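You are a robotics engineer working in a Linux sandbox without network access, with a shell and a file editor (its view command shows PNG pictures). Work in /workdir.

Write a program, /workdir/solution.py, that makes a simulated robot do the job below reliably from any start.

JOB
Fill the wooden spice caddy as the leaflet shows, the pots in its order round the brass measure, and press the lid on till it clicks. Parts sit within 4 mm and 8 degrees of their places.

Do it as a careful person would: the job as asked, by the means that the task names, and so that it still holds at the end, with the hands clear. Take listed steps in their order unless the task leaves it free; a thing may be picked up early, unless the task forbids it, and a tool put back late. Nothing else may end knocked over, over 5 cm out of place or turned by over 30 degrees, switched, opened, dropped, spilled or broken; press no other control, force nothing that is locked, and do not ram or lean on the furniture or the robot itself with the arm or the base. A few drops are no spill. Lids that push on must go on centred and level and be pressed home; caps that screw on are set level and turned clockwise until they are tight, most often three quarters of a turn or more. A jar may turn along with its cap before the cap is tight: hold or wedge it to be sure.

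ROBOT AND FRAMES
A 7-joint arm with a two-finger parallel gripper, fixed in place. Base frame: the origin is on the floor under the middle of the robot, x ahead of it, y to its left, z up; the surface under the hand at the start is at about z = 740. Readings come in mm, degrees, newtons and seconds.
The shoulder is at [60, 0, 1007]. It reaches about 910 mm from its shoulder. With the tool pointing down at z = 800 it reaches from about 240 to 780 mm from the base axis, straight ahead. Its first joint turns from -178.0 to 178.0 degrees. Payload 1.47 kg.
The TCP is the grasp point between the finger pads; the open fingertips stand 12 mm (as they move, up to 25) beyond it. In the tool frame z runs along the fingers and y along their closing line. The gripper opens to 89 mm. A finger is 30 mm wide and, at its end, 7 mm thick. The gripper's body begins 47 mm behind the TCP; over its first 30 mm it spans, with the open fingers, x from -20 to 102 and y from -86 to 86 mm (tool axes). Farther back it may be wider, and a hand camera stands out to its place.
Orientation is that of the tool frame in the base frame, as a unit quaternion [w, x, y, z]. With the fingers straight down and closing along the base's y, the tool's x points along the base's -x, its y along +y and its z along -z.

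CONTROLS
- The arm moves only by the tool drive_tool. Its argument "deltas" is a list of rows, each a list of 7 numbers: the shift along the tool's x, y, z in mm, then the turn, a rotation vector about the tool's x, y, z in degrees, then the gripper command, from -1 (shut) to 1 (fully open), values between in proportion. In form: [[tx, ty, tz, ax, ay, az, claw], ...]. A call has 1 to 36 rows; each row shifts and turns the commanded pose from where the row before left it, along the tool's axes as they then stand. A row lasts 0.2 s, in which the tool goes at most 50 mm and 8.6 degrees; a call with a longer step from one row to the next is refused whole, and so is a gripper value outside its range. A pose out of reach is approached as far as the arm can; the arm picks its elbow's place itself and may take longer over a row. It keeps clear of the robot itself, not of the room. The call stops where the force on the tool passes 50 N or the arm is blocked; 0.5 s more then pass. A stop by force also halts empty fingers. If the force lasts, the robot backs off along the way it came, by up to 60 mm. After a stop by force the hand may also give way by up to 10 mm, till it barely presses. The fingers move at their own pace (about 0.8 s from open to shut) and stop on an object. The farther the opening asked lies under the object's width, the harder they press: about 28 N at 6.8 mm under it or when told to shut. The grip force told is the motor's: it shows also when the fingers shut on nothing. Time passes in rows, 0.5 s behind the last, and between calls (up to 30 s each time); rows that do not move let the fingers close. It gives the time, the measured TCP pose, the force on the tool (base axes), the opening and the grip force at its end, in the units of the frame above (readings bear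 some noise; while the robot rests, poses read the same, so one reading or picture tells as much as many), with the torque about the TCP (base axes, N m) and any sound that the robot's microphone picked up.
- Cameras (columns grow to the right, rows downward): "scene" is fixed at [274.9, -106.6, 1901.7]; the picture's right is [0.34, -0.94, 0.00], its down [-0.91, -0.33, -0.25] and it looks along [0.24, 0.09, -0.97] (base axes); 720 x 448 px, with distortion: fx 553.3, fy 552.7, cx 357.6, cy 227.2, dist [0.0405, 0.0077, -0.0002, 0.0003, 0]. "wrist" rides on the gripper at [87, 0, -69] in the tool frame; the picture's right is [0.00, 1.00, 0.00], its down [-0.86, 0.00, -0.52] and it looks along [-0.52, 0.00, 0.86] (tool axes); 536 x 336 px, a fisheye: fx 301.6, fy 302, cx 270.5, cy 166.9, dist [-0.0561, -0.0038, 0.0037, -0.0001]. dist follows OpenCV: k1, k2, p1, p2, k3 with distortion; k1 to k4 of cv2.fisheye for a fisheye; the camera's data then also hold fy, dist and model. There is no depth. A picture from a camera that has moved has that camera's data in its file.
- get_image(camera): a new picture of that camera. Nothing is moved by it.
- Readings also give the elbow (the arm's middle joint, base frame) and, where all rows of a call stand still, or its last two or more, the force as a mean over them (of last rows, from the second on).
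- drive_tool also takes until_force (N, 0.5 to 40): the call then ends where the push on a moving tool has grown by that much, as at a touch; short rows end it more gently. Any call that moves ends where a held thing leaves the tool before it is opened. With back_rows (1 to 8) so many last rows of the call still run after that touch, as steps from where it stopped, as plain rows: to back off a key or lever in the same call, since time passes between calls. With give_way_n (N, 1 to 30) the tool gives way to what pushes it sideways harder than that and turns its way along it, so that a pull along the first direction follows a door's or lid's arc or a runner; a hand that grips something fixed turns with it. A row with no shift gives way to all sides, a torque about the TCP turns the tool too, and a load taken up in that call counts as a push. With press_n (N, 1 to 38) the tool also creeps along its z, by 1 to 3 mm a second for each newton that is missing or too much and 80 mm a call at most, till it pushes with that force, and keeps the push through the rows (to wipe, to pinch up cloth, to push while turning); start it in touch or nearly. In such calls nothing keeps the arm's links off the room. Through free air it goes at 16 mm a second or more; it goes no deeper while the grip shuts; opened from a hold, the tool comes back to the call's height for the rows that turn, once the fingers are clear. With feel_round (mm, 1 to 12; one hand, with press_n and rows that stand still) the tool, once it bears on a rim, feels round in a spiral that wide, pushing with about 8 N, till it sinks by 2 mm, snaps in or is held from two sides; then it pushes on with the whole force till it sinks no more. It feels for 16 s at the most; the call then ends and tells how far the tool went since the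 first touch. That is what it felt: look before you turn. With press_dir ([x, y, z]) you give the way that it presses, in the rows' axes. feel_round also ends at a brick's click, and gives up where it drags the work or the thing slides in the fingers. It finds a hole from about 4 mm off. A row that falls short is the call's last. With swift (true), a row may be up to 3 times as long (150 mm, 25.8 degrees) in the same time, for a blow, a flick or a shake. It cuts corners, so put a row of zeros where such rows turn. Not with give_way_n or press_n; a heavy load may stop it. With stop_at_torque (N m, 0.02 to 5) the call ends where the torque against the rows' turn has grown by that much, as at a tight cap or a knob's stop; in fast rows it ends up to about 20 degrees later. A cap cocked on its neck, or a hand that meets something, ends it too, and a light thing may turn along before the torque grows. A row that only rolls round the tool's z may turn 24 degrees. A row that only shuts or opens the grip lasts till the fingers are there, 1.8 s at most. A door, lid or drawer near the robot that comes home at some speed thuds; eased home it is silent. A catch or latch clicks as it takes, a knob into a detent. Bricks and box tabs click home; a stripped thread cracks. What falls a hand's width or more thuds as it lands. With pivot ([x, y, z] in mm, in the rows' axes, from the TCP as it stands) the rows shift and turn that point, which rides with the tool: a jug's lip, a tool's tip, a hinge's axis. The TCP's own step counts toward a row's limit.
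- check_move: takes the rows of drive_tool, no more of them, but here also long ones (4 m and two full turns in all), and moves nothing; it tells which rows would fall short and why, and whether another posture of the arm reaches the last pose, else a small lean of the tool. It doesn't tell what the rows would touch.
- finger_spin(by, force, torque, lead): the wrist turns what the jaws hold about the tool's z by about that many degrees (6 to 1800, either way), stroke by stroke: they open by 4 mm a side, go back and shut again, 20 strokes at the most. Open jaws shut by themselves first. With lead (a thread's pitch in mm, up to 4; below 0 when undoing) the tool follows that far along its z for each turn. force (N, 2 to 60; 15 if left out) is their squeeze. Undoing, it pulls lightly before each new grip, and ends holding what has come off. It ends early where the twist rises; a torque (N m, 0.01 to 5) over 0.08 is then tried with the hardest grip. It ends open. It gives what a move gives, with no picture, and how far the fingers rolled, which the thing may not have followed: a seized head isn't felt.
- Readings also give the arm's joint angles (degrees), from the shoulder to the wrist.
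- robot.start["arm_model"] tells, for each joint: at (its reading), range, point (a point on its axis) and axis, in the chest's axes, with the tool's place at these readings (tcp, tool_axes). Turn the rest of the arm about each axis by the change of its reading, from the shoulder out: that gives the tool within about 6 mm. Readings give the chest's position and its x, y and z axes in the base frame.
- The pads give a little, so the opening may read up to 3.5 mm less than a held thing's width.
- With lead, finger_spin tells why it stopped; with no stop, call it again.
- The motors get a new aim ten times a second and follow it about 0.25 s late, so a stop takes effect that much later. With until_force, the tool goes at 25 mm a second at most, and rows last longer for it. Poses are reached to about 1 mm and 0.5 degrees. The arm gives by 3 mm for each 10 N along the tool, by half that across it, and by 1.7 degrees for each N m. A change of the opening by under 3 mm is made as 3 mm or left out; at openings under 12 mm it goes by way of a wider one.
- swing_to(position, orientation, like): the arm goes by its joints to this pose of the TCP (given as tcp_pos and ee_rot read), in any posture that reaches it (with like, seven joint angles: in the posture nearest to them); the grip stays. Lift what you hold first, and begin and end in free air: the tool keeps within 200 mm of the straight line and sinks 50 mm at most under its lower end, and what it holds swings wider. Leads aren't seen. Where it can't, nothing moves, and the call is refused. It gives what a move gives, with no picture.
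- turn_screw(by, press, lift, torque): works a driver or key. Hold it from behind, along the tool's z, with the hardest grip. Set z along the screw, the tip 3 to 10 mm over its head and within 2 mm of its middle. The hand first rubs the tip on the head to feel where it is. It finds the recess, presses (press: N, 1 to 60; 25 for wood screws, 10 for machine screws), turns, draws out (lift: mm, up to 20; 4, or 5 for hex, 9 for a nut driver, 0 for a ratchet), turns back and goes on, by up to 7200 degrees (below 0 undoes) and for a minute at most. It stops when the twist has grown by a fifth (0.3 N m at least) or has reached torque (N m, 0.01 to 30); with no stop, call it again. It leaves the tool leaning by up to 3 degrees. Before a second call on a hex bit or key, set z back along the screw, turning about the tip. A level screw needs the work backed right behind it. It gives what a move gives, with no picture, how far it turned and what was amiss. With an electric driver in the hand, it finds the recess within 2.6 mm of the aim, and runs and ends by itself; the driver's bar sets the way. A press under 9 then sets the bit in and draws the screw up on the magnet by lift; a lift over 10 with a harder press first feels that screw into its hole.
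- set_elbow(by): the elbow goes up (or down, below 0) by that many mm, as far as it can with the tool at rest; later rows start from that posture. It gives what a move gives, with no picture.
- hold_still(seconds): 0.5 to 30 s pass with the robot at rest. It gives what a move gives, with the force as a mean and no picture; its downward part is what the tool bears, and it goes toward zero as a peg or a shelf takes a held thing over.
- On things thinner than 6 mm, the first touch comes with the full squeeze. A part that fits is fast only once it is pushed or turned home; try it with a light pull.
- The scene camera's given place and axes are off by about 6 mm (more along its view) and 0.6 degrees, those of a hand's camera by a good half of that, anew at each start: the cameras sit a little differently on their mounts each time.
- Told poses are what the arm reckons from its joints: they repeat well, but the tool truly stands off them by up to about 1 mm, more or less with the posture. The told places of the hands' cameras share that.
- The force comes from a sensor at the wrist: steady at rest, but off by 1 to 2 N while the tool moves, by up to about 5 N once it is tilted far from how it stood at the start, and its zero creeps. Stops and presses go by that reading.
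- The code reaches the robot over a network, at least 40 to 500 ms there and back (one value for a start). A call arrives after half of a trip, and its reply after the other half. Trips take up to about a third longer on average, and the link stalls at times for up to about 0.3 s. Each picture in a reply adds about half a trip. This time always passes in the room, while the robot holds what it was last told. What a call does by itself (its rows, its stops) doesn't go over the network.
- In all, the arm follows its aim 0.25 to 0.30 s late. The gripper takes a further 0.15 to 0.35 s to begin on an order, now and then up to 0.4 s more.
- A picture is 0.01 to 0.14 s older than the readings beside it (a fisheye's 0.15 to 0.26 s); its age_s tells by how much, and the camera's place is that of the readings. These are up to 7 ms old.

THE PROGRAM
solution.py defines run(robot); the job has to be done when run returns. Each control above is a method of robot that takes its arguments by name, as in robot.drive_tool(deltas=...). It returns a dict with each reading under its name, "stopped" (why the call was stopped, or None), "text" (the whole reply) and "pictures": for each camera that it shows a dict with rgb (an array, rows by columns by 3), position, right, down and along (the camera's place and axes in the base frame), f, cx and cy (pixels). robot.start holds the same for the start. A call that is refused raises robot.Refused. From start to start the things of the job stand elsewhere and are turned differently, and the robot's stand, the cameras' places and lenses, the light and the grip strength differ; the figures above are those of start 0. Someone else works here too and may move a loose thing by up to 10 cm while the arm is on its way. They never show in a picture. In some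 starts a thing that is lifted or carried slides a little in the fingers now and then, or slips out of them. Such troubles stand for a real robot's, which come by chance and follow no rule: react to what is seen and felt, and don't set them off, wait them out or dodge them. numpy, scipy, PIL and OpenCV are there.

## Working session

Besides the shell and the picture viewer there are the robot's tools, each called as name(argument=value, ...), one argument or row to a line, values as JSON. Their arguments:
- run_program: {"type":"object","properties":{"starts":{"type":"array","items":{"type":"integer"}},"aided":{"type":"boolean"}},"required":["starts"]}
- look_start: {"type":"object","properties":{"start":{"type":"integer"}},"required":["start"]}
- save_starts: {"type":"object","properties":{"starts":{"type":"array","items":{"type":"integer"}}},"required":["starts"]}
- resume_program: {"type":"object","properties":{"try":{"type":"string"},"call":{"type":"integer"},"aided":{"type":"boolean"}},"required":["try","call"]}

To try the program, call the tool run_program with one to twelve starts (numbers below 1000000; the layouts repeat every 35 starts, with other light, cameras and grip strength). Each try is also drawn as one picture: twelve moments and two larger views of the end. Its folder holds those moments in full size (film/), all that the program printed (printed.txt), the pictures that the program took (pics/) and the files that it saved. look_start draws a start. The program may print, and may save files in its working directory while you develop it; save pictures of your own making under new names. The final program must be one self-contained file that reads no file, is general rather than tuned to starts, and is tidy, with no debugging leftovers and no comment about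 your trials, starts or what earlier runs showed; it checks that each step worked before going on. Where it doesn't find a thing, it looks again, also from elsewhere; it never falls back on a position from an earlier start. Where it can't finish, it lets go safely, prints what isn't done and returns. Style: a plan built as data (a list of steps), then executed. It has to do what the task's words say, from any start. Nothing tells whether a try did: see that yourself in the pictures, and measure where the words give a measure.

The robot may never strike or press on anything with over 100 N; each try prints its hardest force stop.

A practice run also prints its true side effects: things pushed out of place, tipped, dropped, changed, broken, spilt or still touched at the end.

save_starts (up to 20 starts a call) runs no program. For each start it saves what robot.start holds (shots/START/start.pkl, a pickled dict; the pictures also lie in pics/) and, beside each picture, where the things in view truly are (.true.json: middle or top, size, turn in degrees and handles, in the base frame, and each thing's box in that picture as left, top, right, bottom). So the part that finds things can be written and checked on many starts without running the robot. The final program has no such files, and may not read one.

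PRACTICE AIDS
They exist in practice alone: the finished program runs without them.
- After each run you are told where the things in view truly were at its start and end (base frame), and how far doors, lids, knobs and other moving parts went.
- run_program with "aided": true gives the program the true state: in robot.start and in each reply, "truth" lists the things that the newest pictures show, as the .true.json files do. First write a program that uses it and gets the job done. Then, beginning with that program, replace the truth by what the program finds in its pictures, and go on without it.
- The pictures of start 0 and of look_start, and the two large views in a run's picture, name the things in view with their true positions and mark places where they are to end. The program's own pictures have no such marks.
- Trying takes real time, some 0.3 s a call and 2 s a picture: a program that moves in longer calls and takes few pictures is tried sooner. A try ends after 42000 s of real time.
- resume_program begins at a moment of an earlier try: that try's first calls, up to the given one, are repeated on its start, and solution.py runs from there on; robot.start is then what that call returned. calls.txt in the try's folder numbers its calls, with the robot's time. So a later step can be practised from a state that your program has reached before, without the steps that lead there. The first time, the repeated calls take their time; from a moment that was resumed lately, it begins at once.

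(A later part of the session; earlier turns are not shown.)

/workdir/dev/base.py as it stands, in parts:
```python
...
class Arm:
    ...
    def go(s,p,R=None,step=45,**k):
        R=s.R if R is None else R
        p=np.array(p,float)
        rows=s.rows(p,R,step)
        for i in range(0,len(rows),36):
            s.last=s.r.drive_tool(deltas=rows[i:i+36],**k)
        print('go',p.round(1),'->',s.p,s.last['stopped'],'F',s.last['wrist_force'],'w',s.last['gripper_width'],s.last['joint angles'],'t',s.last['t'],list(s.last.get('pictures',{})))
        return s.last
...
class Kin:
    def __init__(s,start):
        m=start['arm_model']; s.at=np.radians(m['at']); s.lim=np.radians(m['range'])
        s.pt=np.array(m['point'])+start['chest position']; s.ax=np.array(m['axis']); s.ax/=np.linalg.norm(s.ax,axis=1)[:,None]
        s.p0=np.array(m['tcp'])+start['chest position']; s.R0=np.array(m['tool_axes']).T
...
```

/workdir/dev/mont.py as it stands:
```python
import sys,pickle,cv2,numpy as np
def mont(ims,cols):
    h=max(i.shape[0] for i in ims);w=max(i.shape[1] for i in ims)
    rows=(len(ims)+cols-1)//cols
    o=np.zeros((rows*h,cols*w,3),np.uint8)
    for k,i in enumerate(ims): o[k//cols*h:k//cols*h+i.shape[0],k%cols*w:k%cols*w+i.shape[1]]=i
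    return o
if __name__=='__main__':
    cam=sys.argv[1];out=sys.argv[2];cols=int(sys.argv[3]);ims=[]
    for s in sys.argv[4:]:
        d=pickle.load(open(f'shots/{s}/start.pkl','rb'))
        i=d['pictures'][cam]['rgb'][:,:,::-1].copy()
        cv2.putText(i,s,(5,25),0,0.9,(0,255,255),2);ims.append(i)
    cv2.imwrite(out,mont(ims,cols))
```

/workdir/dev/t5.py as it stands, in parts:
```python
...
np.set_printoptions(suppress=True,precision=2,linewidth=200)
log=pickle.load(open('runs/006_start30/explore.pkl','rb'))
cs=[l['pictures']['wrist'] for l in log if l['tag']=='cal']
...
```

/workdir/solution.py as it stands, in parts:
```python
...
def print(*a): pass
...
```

View /workdir/viz/a.png

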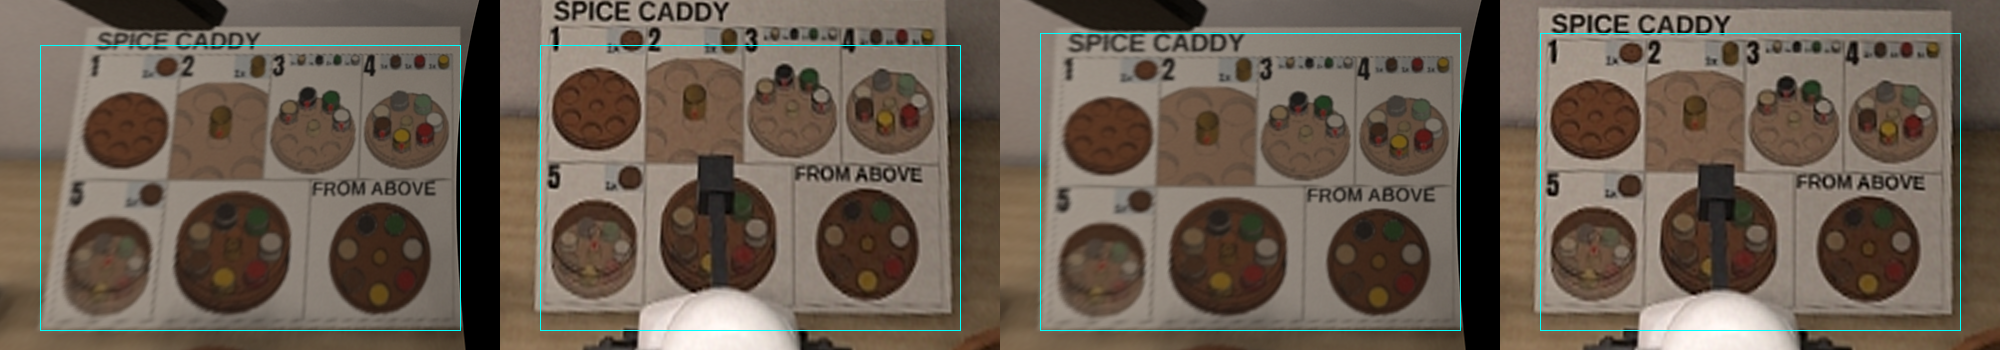

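```bash
cd /workdir; mkdir -p src
cat > src/a_head.py <<'E'
"""Fill the wooden spice caddy as its leaflet shows and press the lid on.

Lengths are in mm, angles in degrees, forces in newtons, places in the base frame.
Everything is found with the wrist camera, whose mounting is calibrated on the caddy.
"""
from dataclasses import dataclass, replace
from itertools import product

import cv2
import numpy as np
from scipy.optimize import least_squares, linear_sum_assignment
from scipy.spatial.transform import Rotation

# ---------------------------------------------------------------- the job

# The leaflet's view from above, anticlockwise from the front.
RING = ["yellow", "red", "white", "green", "black", "beige", "brown"]

# ---------------------------------------------------------------- the things

TABLE = 740.0
CADDY_RADIUS, CADDY_HEIGHT, HOLE_DEPTH = 109.0, 34.0, 14.0
RING_RADIUS, POT_HOLE, MEASURE_HOLE = 71.7, 24.1, 17.1
LID_RADIUS, LID_WALL = 108.5, 50.0
LEAFLET_WIDTH, LEAFLET_DEPTH, LEAFLET_HEIGHT, LEAFLET_LEAN = 420.0, 193.0, 265.0, 27.0


@dataclass(frozen=True)
class Shape:
    """An upright round part: its height and the radius of its top, where it is gripped."""
    radius: float
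    height: float


POT, MEASURE, LID = Shape(23.0, 42.0), Shape(16.0, 40.0), Shape(15.0, 74.0)
SHAPES = {"measure": MEASURE, "lid": LID, **{name: POT for name in RING}}

# Colours are (lightness, red - green, green - blue) in logarithms, less those of the table.
SPICES = {
    "yellow": (-0.17, 0.12, 0.89),
    "red": (-0.49, 0.66, -0.04),
    "white": (0.44, -0.13, -0.21),
    "green": (-0.31, -0.32, 0.36),
    "black": (-0.79, -0.05, -0.23),
    "beige": (0.07, -0.02, 0.08),
    "brown": (-0.52, 0.13, 0.03),
}

# ---------------------------------------------------------------- the robot

SHOULDER = np.array([60.0, 0.0, 1007.0])
ARM_LENGTH, WRIST_OFFSET, HAND_LENGTH = 648.7, 76.0, 246.8
FULL_OPENING = 89.0
CAMERA_PLACE = np.array([87.0, 0.0, -69.0])
CAMERA_LEAN = 31.1
UP = np.array([0.0, 0.0, 1.0])


def turn(axis, degrees):
    return Rotation.from_euler(axis, degrees, degrees=True).as_matrix()


def spin(vector):
    return Rotation.from_rotvec(np.radians(vector)).as_matrix()


def heading(degrees):
    angle = np.radians(degrees)
    return np.stack([np.cos(angle), np.sin(angle), np.zeros_like(angle)], -1)


def bearing(place):
    """The direction in which a place lies from the shoulder."""
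    return np.degrees(np.arctan2(place[1] - SHOULDER[1], place[0] - SHOULDER[0]))


def at_height(place, z):
    return np.array([place[0], place[1], z], float)


def apart(a, b):
    return float(np.hypot(a[0] - b[0], a[1] - b[1]))


def fingertip(opening):
    """How far beyond the TCP the fingers end; their linkage swings forward as they shut."""
    return np.sqrt(55.0 ** 2 - (opening / 2 - 9.0) ** 2) - 30.0


def hand_boxes(opening):
    """The hand as boxes (x, y and z spans) in the tool frame; the first eight are the fingers."""
    pad, tip = opening / 2, fingertip(opening)
    finger = [((-15, 15), (pad, pad + 7), (tip - 12, tip)),
              ((-15, 15), (pad, pad + 14), (tip - 38, tip - 12)),
              ((-15, 15), (pad - 2, pad + 22), (-47, tip - 36)),
              ((-8, 8), (pad, 52 + 0.38 * opening), (-95, -42))]
    mirrored = [(x, (-y[1], -y[0]), z) for x, y, z in finger]
    return finger + mirrored + [((-22, 22), (-52, 52), (-90, -47)),
                                ((-37, 37), (-52, 52), (-150, -90)),
                                ((-56, -25), (-18, 18), (-135, -85)),
                                ((78, 112), (-18, 18), (-105, -58)),
                                ((-50, 50), (-50, 50), (-290, -150))]


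E
cat > src/b_see.py <<'E'
# ---------------------------------------------------------------- pictures

class Camera:
    """What is known of the wrist camera: the table's colour in it and its mounting error."""

    def __init__(self):
        self.table = None
        self.mount = np.zeros(6)


class View:
    """One wrist picture, in colours relative to the table, with the fingers masked out."""

    def __init__(self, picture, camera, opening):
        self.lens, self.camera = picture, camera
        left, _, right = np.linalg.svd(np.array([picture[k] for k in ("right", "down", "along")]).T)
        self.axes, self.place = left @ right, np.array(picture["position"], float)
        self.tool_axes = self.axes @ (turn("y", -CAMERA_LEAN) @ turn("z", 90)).T
        self.tcp = self.place - self.tool_axes @ CAMERA_PLACE
        self.free = np.zeros(picture["rgb"].shape[:2], np.uint8)
        self.free[3:-3, 3:-3] = 1
        margin = 1.0 if camera.mount.any() else 5.0
        for box in hand_boxes(opening)[:8]:
            corners = np.array(list(product(*[(low - margin, high + margin) for low, high in box])))
            self.hide(self.tcp + corners @ self.tool_axes.T)
        self.colour = self.relative_colours(picture["rgb"])

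    def relative_colours(self, rgb):
        red, green, blue = cv2.split(np.log(rgb.astype(np.float32) + 8))
        colour = np.dstack([(red + green + blue) / 3, red - green, green - blue])
        if self.camera.table is None:
            self.camera.table = np.median(colour[self.free > 0][:, 1:], axis=0)
        colour[..., 1:] -= self.camera.table
        table = np.exp(-((colour[..., 1:] / 0.05) ** 2).sum(-1)) * self.free + 1e-3
        level = cv2.GaussianBlur(table * colour[..., 0], (0, 0), 30) / cv2.GaussianBlur(table, (0, 0), 30)
        colour[..., 0] -= level
        return colour

    def hide(self, points):
        cv2.fillConvexPoly(self.free, cv2.convexHull(self.pixels(points).round().astype(np.int32)), 0)

    def pixels(self, points, mount=None):
        mount = self.camera.mount if mount is None else mount
        local = ((points - self.place) @ self.axes - mount[:3]) @ spin(mount[3:])
        across = np.hypot(local[..., 0], local[..., 1]) + 1e-9
        angle = np.minimum(np.arctan2(across, local[..., 2]), 1.4)
        scale = angle * np.polyval([*self.lens["dist"][::-1], 1.0], angle ** 2) / across
        focus, middle = (self.lens["f"], self.lens["fy"]), (self.lens["cx"], self.lens["cy"])
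        return local[..., :2] * scale[..., None] * focus + middle

    def sample(self, pixels):
        """The colours at a two-dimensional array of pixels, and which of them can be seen."""
        pixels = pixels.astype(np.float32)
        return (cv2.remap(self.colour, pixels, None, cv2.INTER_CUBIC, borderMode=cv2.BORDER_REPLICATE),
                cv2.remap(self.free, pixels, None, cv2.INTER_NEAREST) > 0)

    def colours(self, points):
        return self.sample(self.pixels(points))


class Grid:
    """A level patch of the room on which pictures are laid out flat."""

    def __init__(self, middle, half_x, half_y, step):
        self.step = step
        self.points = np.stack(np.meshgrid(middle[0] + np.arange(-half_x, half_x + step, step),
                                           middle[1] + np.arange(-half_y, half_y + step, step),
                                           [0.0], indexing="ij"), -1)[:, :, 0]

    def flat(self, view, z):
        return view.colours(self.points + z * UP)

    def band(self, inner, outer):
        """A ring-shaped kernel that sums to one, and the direction of each of its cells."""
        cells = int(outer / self.step) + 1
        x, y = np.mgrid[-cells:cells + 1, -cells:cells + 1] * self.step
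        radius = np.hypot(x, y)
        kernel = np.clip(np.minimum(radius - inner, outer - radius) / self.step + 0.5, 0, 1)
        return kernel / kernel.sum(), np.arctan2(y, x)

    def mean(self, values, inner, outer):
        return convolve(values, self.band(inner, outer)[0])

    def roundness(self, views, z, inner, outer):
        """From 0 to 1: how well edges run round each cell between two radii, in all views."""
        kernel, angle = self.band(inner, outer)
        total, weight = 0.0, 0.25
        for view in views:
            colour, seen = self.flat(view, z)
            colour = cv2.GaussianBlur(colour * np.float32([1, 2, 2]), (0, 0), 0.8)
            dx, dy = np.gradient(colour, self.step, axis=(0, 1))
            xx, yy, xy = (dx * dx).sum(-1), (dy * dy).sum(-1), (dx * dy).sum(-1)
            scale = seen / (xx + yy + 0.03 ** 2)
            total = (total + convolve((xx - yy) * scale, kernel * np.cos(2 * angle))
                     + convolve(2 * xy * scale, kernel * np.sin(2 * angle)))
            weight = weight + convolve(seen, kernel)
        return total / weight

    def share(self, views, z, test):
        """From 0 to 1: in how many of the views that see a cell its colour passes a test."""
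        flats = [self.flat(view, z) for view in views]
        return sum(test(colour) * seen for colour, seen in flats) / (sum(seen for _, seen in flats) + 0.01)

    def peaks(self, score, least, spacing, most):
        score, found = score.copy(), []
        while len(found) < most and score.max() > least:
            place = self.points[np.unravel_index(score.argmax(), score.shape)]
            found.append((place, float(score.max())))
            score[np.linalg.norm(self.points - place, axis=-1) < spacing] = -np.inf
        return found


def convolve(values, kernel):
    return cv2.filter2D(values.astype(np.float32), -1, kernel.astype(np.float32),
                        borderType=cv2.BORDER_CONSTANT)


def is_table(colour):
    return (abs(colour[..., 1]) < 0.06) & (abs(colour[..., 2]) < 0.11) & (abs(colour[..., 0]) < 0.4)


def is_walnut(colour):
    redness = colour[..., 1] - 0.6 * colour[..., 2]
    return (redness > 0.09) & (redness < 0.5) & (colour[..., 0] < 0.1)


def is_brass(colour):
    return (colour[..., 2] > 0.3) & (colour[..., 1] > -0.08) & (colour[..., 1] < 0.7 * colour[..., 2])


def is_paper(colour):
    return (colour[..., 2] < -0.1) & (colour[..., 1] < -0.04) & (colour[..., 0] > -0.25)


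# ---------------------------------------------------------------- fitting circles to edges

def circle(middle, radius, axes=np.eye(3), count=72):
    """Points on a circle and their outward directions, stacked."""
    outward = heading(np.arange(count) * 360.0 / count) @ axes.T
    return np.stack([middle + radius * outward, outward], 1)


def find_edges(view, outline, reach, mount):
    """The strongest colour step across each point of an outline: pixel, normal, trust."""
    points, outward = outline[:, 0], outline[:, 1]
    here = view.pixels(points, mount)
    along = view.pixels(points + 0.1 * np.cross(UP, outward), mount) - here
    normal = along[:, ::-1] * [1, -1] / np.linalg.norm(along, axis=1, keepdims=True)
    scale = abs(((view.pixels(points + outward, mount) - here) * normal).sum(1))
    span = np.maximum(reach * scale, 1.2)
    steps = np.arange(-span.max() - 2.5, span.max() + 2.5, 0.25)
    colour, seen = view.sample(here[:, None] + steps[:, None] * normal[:, None])
    slope = np.gradient(cv2.GaussianBlur(colour, (15, 1), 2.8), 0.25, axis=1)
    strength = np.linalg.norm(slope * [1, 2, 2], axis=-1)
    inside = abs(steps) <= span[:, None]
    peak = (strength >= np.roll(strength, 1, 1)) & (strength >= np.roll(strength, -1, 1)) & inside
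    best = (strength * peak).argmax(1)
    visible = (seen | ~inside).all(1)
    found = visible & ((strength * peak).max(1) > 0.03)
    return here + steps[best][:, None] * normal, normal, found, visible


def fit_edges(views, model, guess, spread, reaches):
    """Adjust numbers till model(numbers, index) = (outline, mount) lies on each view's edges.

    Returns the numbers and the share of the visible outline that lies on an edge.
    """
    numbers = np.array(guess, float)
    for reach in reaches:
        edges = []
        for index, view in enumerate(views):
            outline, mount = model(numbers, index)
            edges.append(find_edges(view, outline, reach, mount))

        def misses(trial):
            gaps = []
            for index, (view, (pixel, normal, found, _)) in enumerate(zip(views, edges)):
                outline, mount = model(trial, index)
                gaps.append(((pixel - view.pixels(outline[:, 0], mount)) * normal).sum(1)[found])
            return np.concatenate(gaps)

        def cost(trial):
            gaps = misses(trial) / max(0.4, 0.3 * reach)
            return np.r_[0.7 * np.sign(gaps) * np.sqrt(np.log1p(gaps ** 2)), (trial - guess) / spread]

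        numbers = least_squares(cost, numbers, x_scale="jac", max_nfev=12).x
    visible = sum(edge[3].sum() for edge in edges)
    return numbers, (abs(misses(numbers)) < 0.8).sum() / (visible + 10.0)


# ---------------------------------------------------------------- finding the things

@dataclass(frozen=True)
class Caddy:
    """The middle of the caddy's top face and the direction of its first hole."""
    top: np.ndarray
    angle: float

    def hole(self, name):
        if name not in RING:
            return self.top
        return self.top + RING_RADIUS * heading(self.angle + RING.index(name) * 360.0 / len(RING))

    def outline(self, holes=("measure", *RING)):
        return np.concatenate([circle(self.hole(name), POT_HOLE if name in RING else MEASURE_HOLE, count=48)
                               for name in holes])


def find_caddy(views, grid):
    """The caddy, roughly, with its first hole toward the robot; None if it isn't seen."""
    z = TABLE + CADDY_HEIGHT
    wood = grid.share(views, z, is_walnut)
    holes = grid.roundness(views, z, POT_HOLE - 2.5, POT_HOLE + 2.5)
    disc = np.clip(grid.mean(wood, 0, 95) - 0.5 * grid.mean(wood, 125, 140), 0, 0.6) / 0.6
    best = (0.0, None)
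    for angle in 180.0 + np.arange(-25.0, 26.0, 2.0):
        shifts = np.round(RING_RADIUS * heading(angle + np.arange(7) * 360 / 7) / grid.step).astype(int)
        score = disc * np.mean([np.roll(holes, -shift[:2], (0, 1)) for shift in shifts], axis=0)
        for place, value in grid.peaks(score, max(best[0], 0.12), 1, 1):
            best = (value, Caddy(place + z * UP, angle))
    return best[1]


def calibrate(views, caddy):
    """Fit the caddy and the camera's mounting error together to views from several sides."""
    def model(numbers, index):
        wobble = numbers[10 + 6 * index:16 + 6 * index]
        return Caddy(numbers[:3], numbers[3]).outline(), numbers[4:10] + wobble

    guess = np.r_[caddy.top, caddy.angle, np.zeros(6 + 6 * len(views))]
    spread = np.r_[20, 20, 0.7, 10, [3] * 3, [0.3] * 3, ([0.3] * 3 + [0.06] * 3) * len(views)]
    numbers, support = fit_edges(views, model, guess, spread, (9, 5, 2.5, 1.5))
    return Caddy(numbers[:3], numbers[3]), numbers[4:10], support


def find_leaflet(views, grid):
    """The middle of the leaflet's foot and the direction in which it leans back, or None."""
    paper = grid.share(views, TABLE, is_paper)
    table = grid.share(views, TABLE, is_table)
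    cells = int((LEAFLET_WIDTH / 2 + 40) / grid.step)
    x, y = np.mgrid[-cells:cells + 1, -cells:cells + 1] * grid.step
    best = (0.5, None)
    for angle in np.arange(-20.0, 21.0, 2.0):
        back, side = np.tensordot(turn("z", -angle)[:2, :2], [x, y], 1)
        within = abs(side) < LEAFLET_WIDTH / 2
        foot, before = within & (back > 0) & (back < 10), within & (back < 0) & (back > -10)
        beside = ~within & (abs(side) < LEAFLET_WIDTH / 2 + 30) & (back > 0) & (back < 10)
        score = convolve(paper, foot / foot.sum() - before / before.sum() - 0.5 * beside / beside.sum())
        score += 0.2 * convolve(table, before / before.sum() - foot / foot.sum())
        for place, value in grid.peaks(score, best[0], 1, 1):
            best = (value, (place + TABLE * UP, angle))
    return best[1]


def spice_misfit(view, top):
    """How unlike each spice the top of a pot looks (0 to 9), or None where it can't be told."""
    disc = np.array([circle(top, radius, count=24)[:, 0] for radius in (2, 4, 8, 12, 16)])
    colour, seen = view.colours(disc)
    rim, _ = view.colours(circle(top, 21.5)[None, :, 0])
    glare = (colour[..., 0] > 0.25) & (np.median(rim[0, :, 0]) > 0.2)
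    usable = seen & ~glare
    if seen.mean() < 0.7 or usable.mean() < 0.3:
        return None
    gaps = (((colour[..., None, :] - list(SPICES.values())) / [0.2, 0.09, 0.14]) ** 2).sum(-1)
    return np.minimum(gaps[usable], 9).mean(0)


def find_pots(views, grid, clear, names):
    """The tops of those of the named pots that are seen in the clear part of a grid."""
    z = TABLE + POT.height
    score = grid.roundness(views, z, 18.5, 24.0) - np.maximum(grid.roundness(views, z, 3.0, 9.0), 0)
    tops, costs = [], []
    for place, value in grid.peaks(score * clear, 0.25, 40, 25):
        misfits = [m for m in (spice_misfit(view, place + z * UP) for view in views) if m is not None]
        if misfits:
            tops.append(place + z * UP)
            costs.append(np.median(misfits, axis=0) + 6 * max(0.0, 0.6 - value))
    if not tops:
        return {}
    costs = np.minimum(np.array(costs)[:, [list(SPICES).index(name) for name in names]], 5.0)
    return {names[j]: tops[i] for i, j in zip(*linear_sum_assignment(costs)) if costs[i, j] < 5.0}


def find_measure(views, grid, clear):
    z = TABLE + MEASURE.height
    brass = grid.share(views, z, is_brass)
    score = grid.roundness(views, z, 13.5, 17.0) * grid.mean(brass, 0, 14) * (1 - grid.mean(brass, 18, 21))
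    return next((place + z * UP for place, _ in grid.peaks(score * clear, 0.1, 1, 1)), None)


def find_lid(views, grid, clear):
    z = TABLE + LID_WALL
    wood = grid.share(views, z, is_walnut)
    score = (grid.mean(wood, 98, 107) - 0.5 * grid.mean(wood, 35, 65)) * grid.roundness(views, z, 95, 110)
    return next((place + (TABLE + LID.height) * UP for place, _ in grid.peaks(score * clear, 0.12, 1, 1)), None)


E
cat > dev/lib.py <<'E'
import sys,glob,pickle,time,os
import numpy as np
np.set_printoptions(suppress=True,precision=2,linewidth=200)
sys.path.insert(0,'/workdir/dev')
src=''.join(open(f).read() for f in sorted(glob.glob('/workdir/src/*.py')))
open('/workdir/dev/_sol.py','w').write(src)
from _sol import *
import _sol
from mont import mont
def short(n): return n.split()[0] if 'pot' in n else n.split()[-1]
E
cat > dev/t9.py <<'E'
from lib import *
for d in sorted(glob.glob('runs/007_*')):
    t0=time.time()
    log=pickle.load(open(d+'/explore.pkl','rb')); T={short(t['name']):t for l in log for t in l['truth'] if 'docker' not in t['name']}
    for l in log:
        for t in l['truth']:
            if t['name']=='spice caddy leaflet': T['leaflet']=t
    cam=Camera(); V=lambda tag:[View(l['pictures']['wrist'],cam,89) for l in log if l['tag']==tag and 'wrist' in l['pictures']]
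    sv=V('survey'); cal=V('cal'); g=Grid((620,-100),400,750,2.0)
    c=find_caddy(sv[:1],g); 
    if c is None: print('no caddy in first'); c=find_caddy(sv,g)
    e0=c.top[:2]-T['caddy']['centre'][:2]
    c,m,sup=calibrate(cal+sv[2:],c); cam.mount=m
    print(d[-7:],'rough',e0,'fine',c.top-np.r_[T['caddy']['centre'][:2],774],'ang',round((c.angle-T['caddy']['yaw']+90+25.7)%(360/7)-25.7,2),'mount',m,round(sup,2))
    sv=V('survey')
    lf=find_leaflet(sv,g); clear=np.linalg.norm(g.points[...,:2]-c.top[:2],axis=-1)>120
    P=find_pots(sv,g,clear,RING); P['measure']=find_measure(sv,g,clear); P['lid']=find_lid(sv,g,clear)
    print('    leaf',None if lf is None else (lf[0][:2]+[96.5,0]-T['leaflet']['centre'][:2],lf[1]-T['leaflet']['yaw']-90),{n:(None if P.get(n) is None else round(apart(P[n],T[n]['centre']),1)) for n in SHAPES},round(time.time()-t0,1))
E
python3 dev/t9.py
```

```text
_start1 rough [1. 4.] fine [0.26 0.77 0.09] ang -0.33 mount [-1.57 -0.77  7.33 -0.3   0.27 -0.15] 0.93
    leaf (array([0.5, 2. ]), np.float64(0.0)) {'measure': 2.2, 'lid': 6.1, 'yellow': 1.4, 'red': 1.0, 'white': 2.2, 'green': 1.0, 'black': 1.0, 'beige': 1.0, 'brown': 1.0} 4.3
start10 rough [3. 2.] fine [-1.38  0.77 -0.65] ang -0.35 mount [-0.13  3.05  0.88 -0.05 -0.02  0.29] 0.97
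    leaf (array([0.5, 0. ]), np.float64(0.0)) {'measure': 2.0, 'lid': 8.9, 'yellow': 0.0, 'red': 2.2, 'white': 2.2, 'green': 1.4, 'black': 3.0, 'beige': 2.2, 'brown': 2.8} 4.2
start11 rough [ 9. -2.] fine [ 0.53  0.63 -0.13] ang -0.57 mount [-1.59  3.49  3.9  -0.59 -0.24  0.21] 0.94
    leaf (array([2.5, 4. ]), np.float64(0.0)) {'measure': 437.6, 'lid': 9.1, 'yellow': 1.0, 'red': 3.2, 'white': 2.2, 'green': 1.4, 'black': 2.2, 'beige': 5.0, 'brown': 1.4} 4.8
start15 rough [-5.  4.] fine [-1.01 -0.61 -1.52] ang 0.41 mount [-2.59 -5.99 -4.41 -0.09  0.02 -0.27] 0.97
    leaf (array([  7.5, 857. ]), np.float64(0.0)) {'measure': 326.4, 'lid': 7.1, 'yellow': 3.2, 'red': 1.4, 'white': 3.0, 'green': 3.0, 'black': 2.2, 'beige': 4.2, 'brown': 437.0} 4.9
start16 rough [ 0. -2.] fine [ 0.32 -0.14  0.02] ang -0.15 mount [ 1.48 -0.23  1.88 -0.15 -0.33  0.01] 0.94
    leaf (array([1.5, 2. ]), np.float64(-1.0)) {'measure': 1.4, 'lid': 7.6, 'yellow': 2.0, 'red': 1.0, 'white': 2.2, 'green': 2.2, 'black': 1.0, 'beige': 2.2, 'brown': 1.4} 4.3
start19 rough [0. 0.] fine [ 0.28 -0.64 -0.6 ] ang 0.21 mount [-0.63  0.99 -6.56  0.08 -0.23  0.24] 0.97
    leaf (array([ 0.5, -2. ]), np.float64(0.0)) {'measure': 471.2, 'lid': 8.9, 'yellow': 4.0, 'red': 1.0, 'white': 1.0, 'green': 2.8, 'black': 1.4, 'beige': 1.4, 'brown': 2.8} 4.1
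start21 rough [ 1. -1.] fine [ 0.49  1.71 -0.06] ang 0.16 mount [-4.36 -1.7   3.43 -0.12  0.29 -0.04] 0.96
    leaf (array([2.5, 4. ]), np.float64(0.0)) {'measure': 365.2, 'lid': 6.3, 'yellow': 1.0, 'red': 1.0, 'white': 2.0, 'green': 1.0, 'black': 2.2, 'beige': 3.2, 'brown': 1.0} 4.4
start25 rough [6. 1.] fine [-0.43  0.04 -0.32] ang 0.21 mount [ 0.17  2.43 -2.35 -0.25 -0.05  0.07] 0.92
    leaf (array([-0.5,  1. ]), np.float64(0.0)) {'measure': 180.4, 'lid': 5.1, 'yellow': 1.4, 'red': 1.0, 'white': 1.0, 'green': 2.2, 'black': 1.4, 'beige': 1.0, 'brown': 1.0} 4.7
_start3 rough [ 6. -3.] fine [ 0.54  0.66 -0.26] ang 0.07 mount [-1.48  1.88 -4.41 -0.48 -0.17  0.06] 0.95
    leaf (array([2.5, 0. ]), np.float64(0.0)) {'measure': 424.0, 'lid': 6.7, 'yellow': 1.4, 'red': 1.0, 'white': 2.2, 'green': 1.0, 'black': 2.2, 'beige': 2.2, 'brown': 3.6} 4.7
start31 rough [5. 2.] fine [ 1.19  0.42 -0.32] ang -0.52 mount [ 0.09  3.22  3.21 -0.2   0.03 -0.56] 0.91
    leaf (array([0.5, 0. ]), np.float64(0.0)) {'measure': 474.7, 'lid': 7.0, 'yellow': 1.4, 'red': 2.2, 'white': 0.0, 'green': 1.0, 'black': 1.0, 'beige': 4.1, 'brown': 1.4} 4.7
_start7 rough [1. 8.] fine [-0.51  0.08 -0.59] ang 0.1 mount [ 3.28 -0.87 -5.61 -0.08 -0.17  0.12] 0.95
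    leaf (array([0.5, 0. ]), np.float64(0.0)) {'measure': 493.5, 'lid': 7.3, 'yellow': 2.2, 'red': 0.0, 'white': 1.4, 'green': 1.0, 'black': 4.5, 'beige': 4.1, 'brown': 3.6} 4.7
_start9 rough [4. 6.] fine [-0.01 -0.16 -0.48] ang -0.03 mount [ 2.48 -0.44 -5.89 -0.21  0.01  0.2 ] 0.91
    leaf (array([ 1.5, -6. ]), np.float64(1.0)) {'measure': 376.8, 'lid': 4.0, 'yellow': 3.2, 'red': 1.4, 'white': 2.2, 'green': 1.0, 'black': 1.0, 'beige': 1.4, 'brown': 2.8} 4.7
```

```bash
cd /workdir; cat > dev/t10.py <<'E'
from lib import *
log=pickle.load(open('runs/006_start30/explore.pkl','rb'))
cam=Camera(); W=[l for l in log if 'wrist' in l['pictures']]
mk=lambda l:View(l['pictures']['wrist'],cam,l['state']['gripper_width'])
cal=[mk(l) for l in W if l['tag']=='cal']
c,m,s=calibrate(cal,Caddy(np.array([624,-69,774.]),103)); cam.mount=m; print(c,m,s)
W=[l for l in W if l['tag']!='cal']; print([l['tag'] for l in W])
def polar(v,cen,z,r0,r1,h=150):
    r=np.linspace(r1,r0,h); a=np.arange(0,360,.6)
    P=np.r_[cen,z]+r[:,None,None]*heading(a)[None]
    uv=v.pixels(P).astype(np.float32); i=cv2.remap(v.lens['rgb'],uv,None,cv2.INTER_CUBIC); i=(255*(i/255.)**.7).astype(np.uint8)
    for k in range(int(r0),int(r1)+1):
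        if k%5==0:
            y=int((r1-k)/(r1-r0)*(h-1)); i[y,::12]=(0,255,255); cv2.putText(i,str(k),(0,y),0,.35,(0,255,255))
    return i
ims=[]
for k in(14,15,16):
    for z in(786,790,794): ims.append(polar(mk(W[k]),[594.8,-380.6],z,85,120))
for k in(7,8,9):
    for z in(782,778,774): ims.append(polar(mk(W[k]),[622.5,125.6],z,12,30))
for k in(0,1,2): ims.append(polar(mk(W[k]),[534.3,125.8],780,8,22))
cv2.imwrite('viz/a.png',mont(ims,3)[:,:,::-1])
E
python3 dev/t10.py
```

```text
Caddy(top=array([624.9 , -69.82, 773.79]), angle=np.float64(103.0212357551987)) [-1.36  2.6   4.84 -0.14 -0.27 -0.01] 0.922573189522342
['above', 'pre', 'held', 'lifted', 'hover', 'in', 'after', 'above', 'pre', 'held', 'lifted', 'hover', 'in', 'after', 'above', 'pre', 'held', 'lifted', 'hover', 'end']
```

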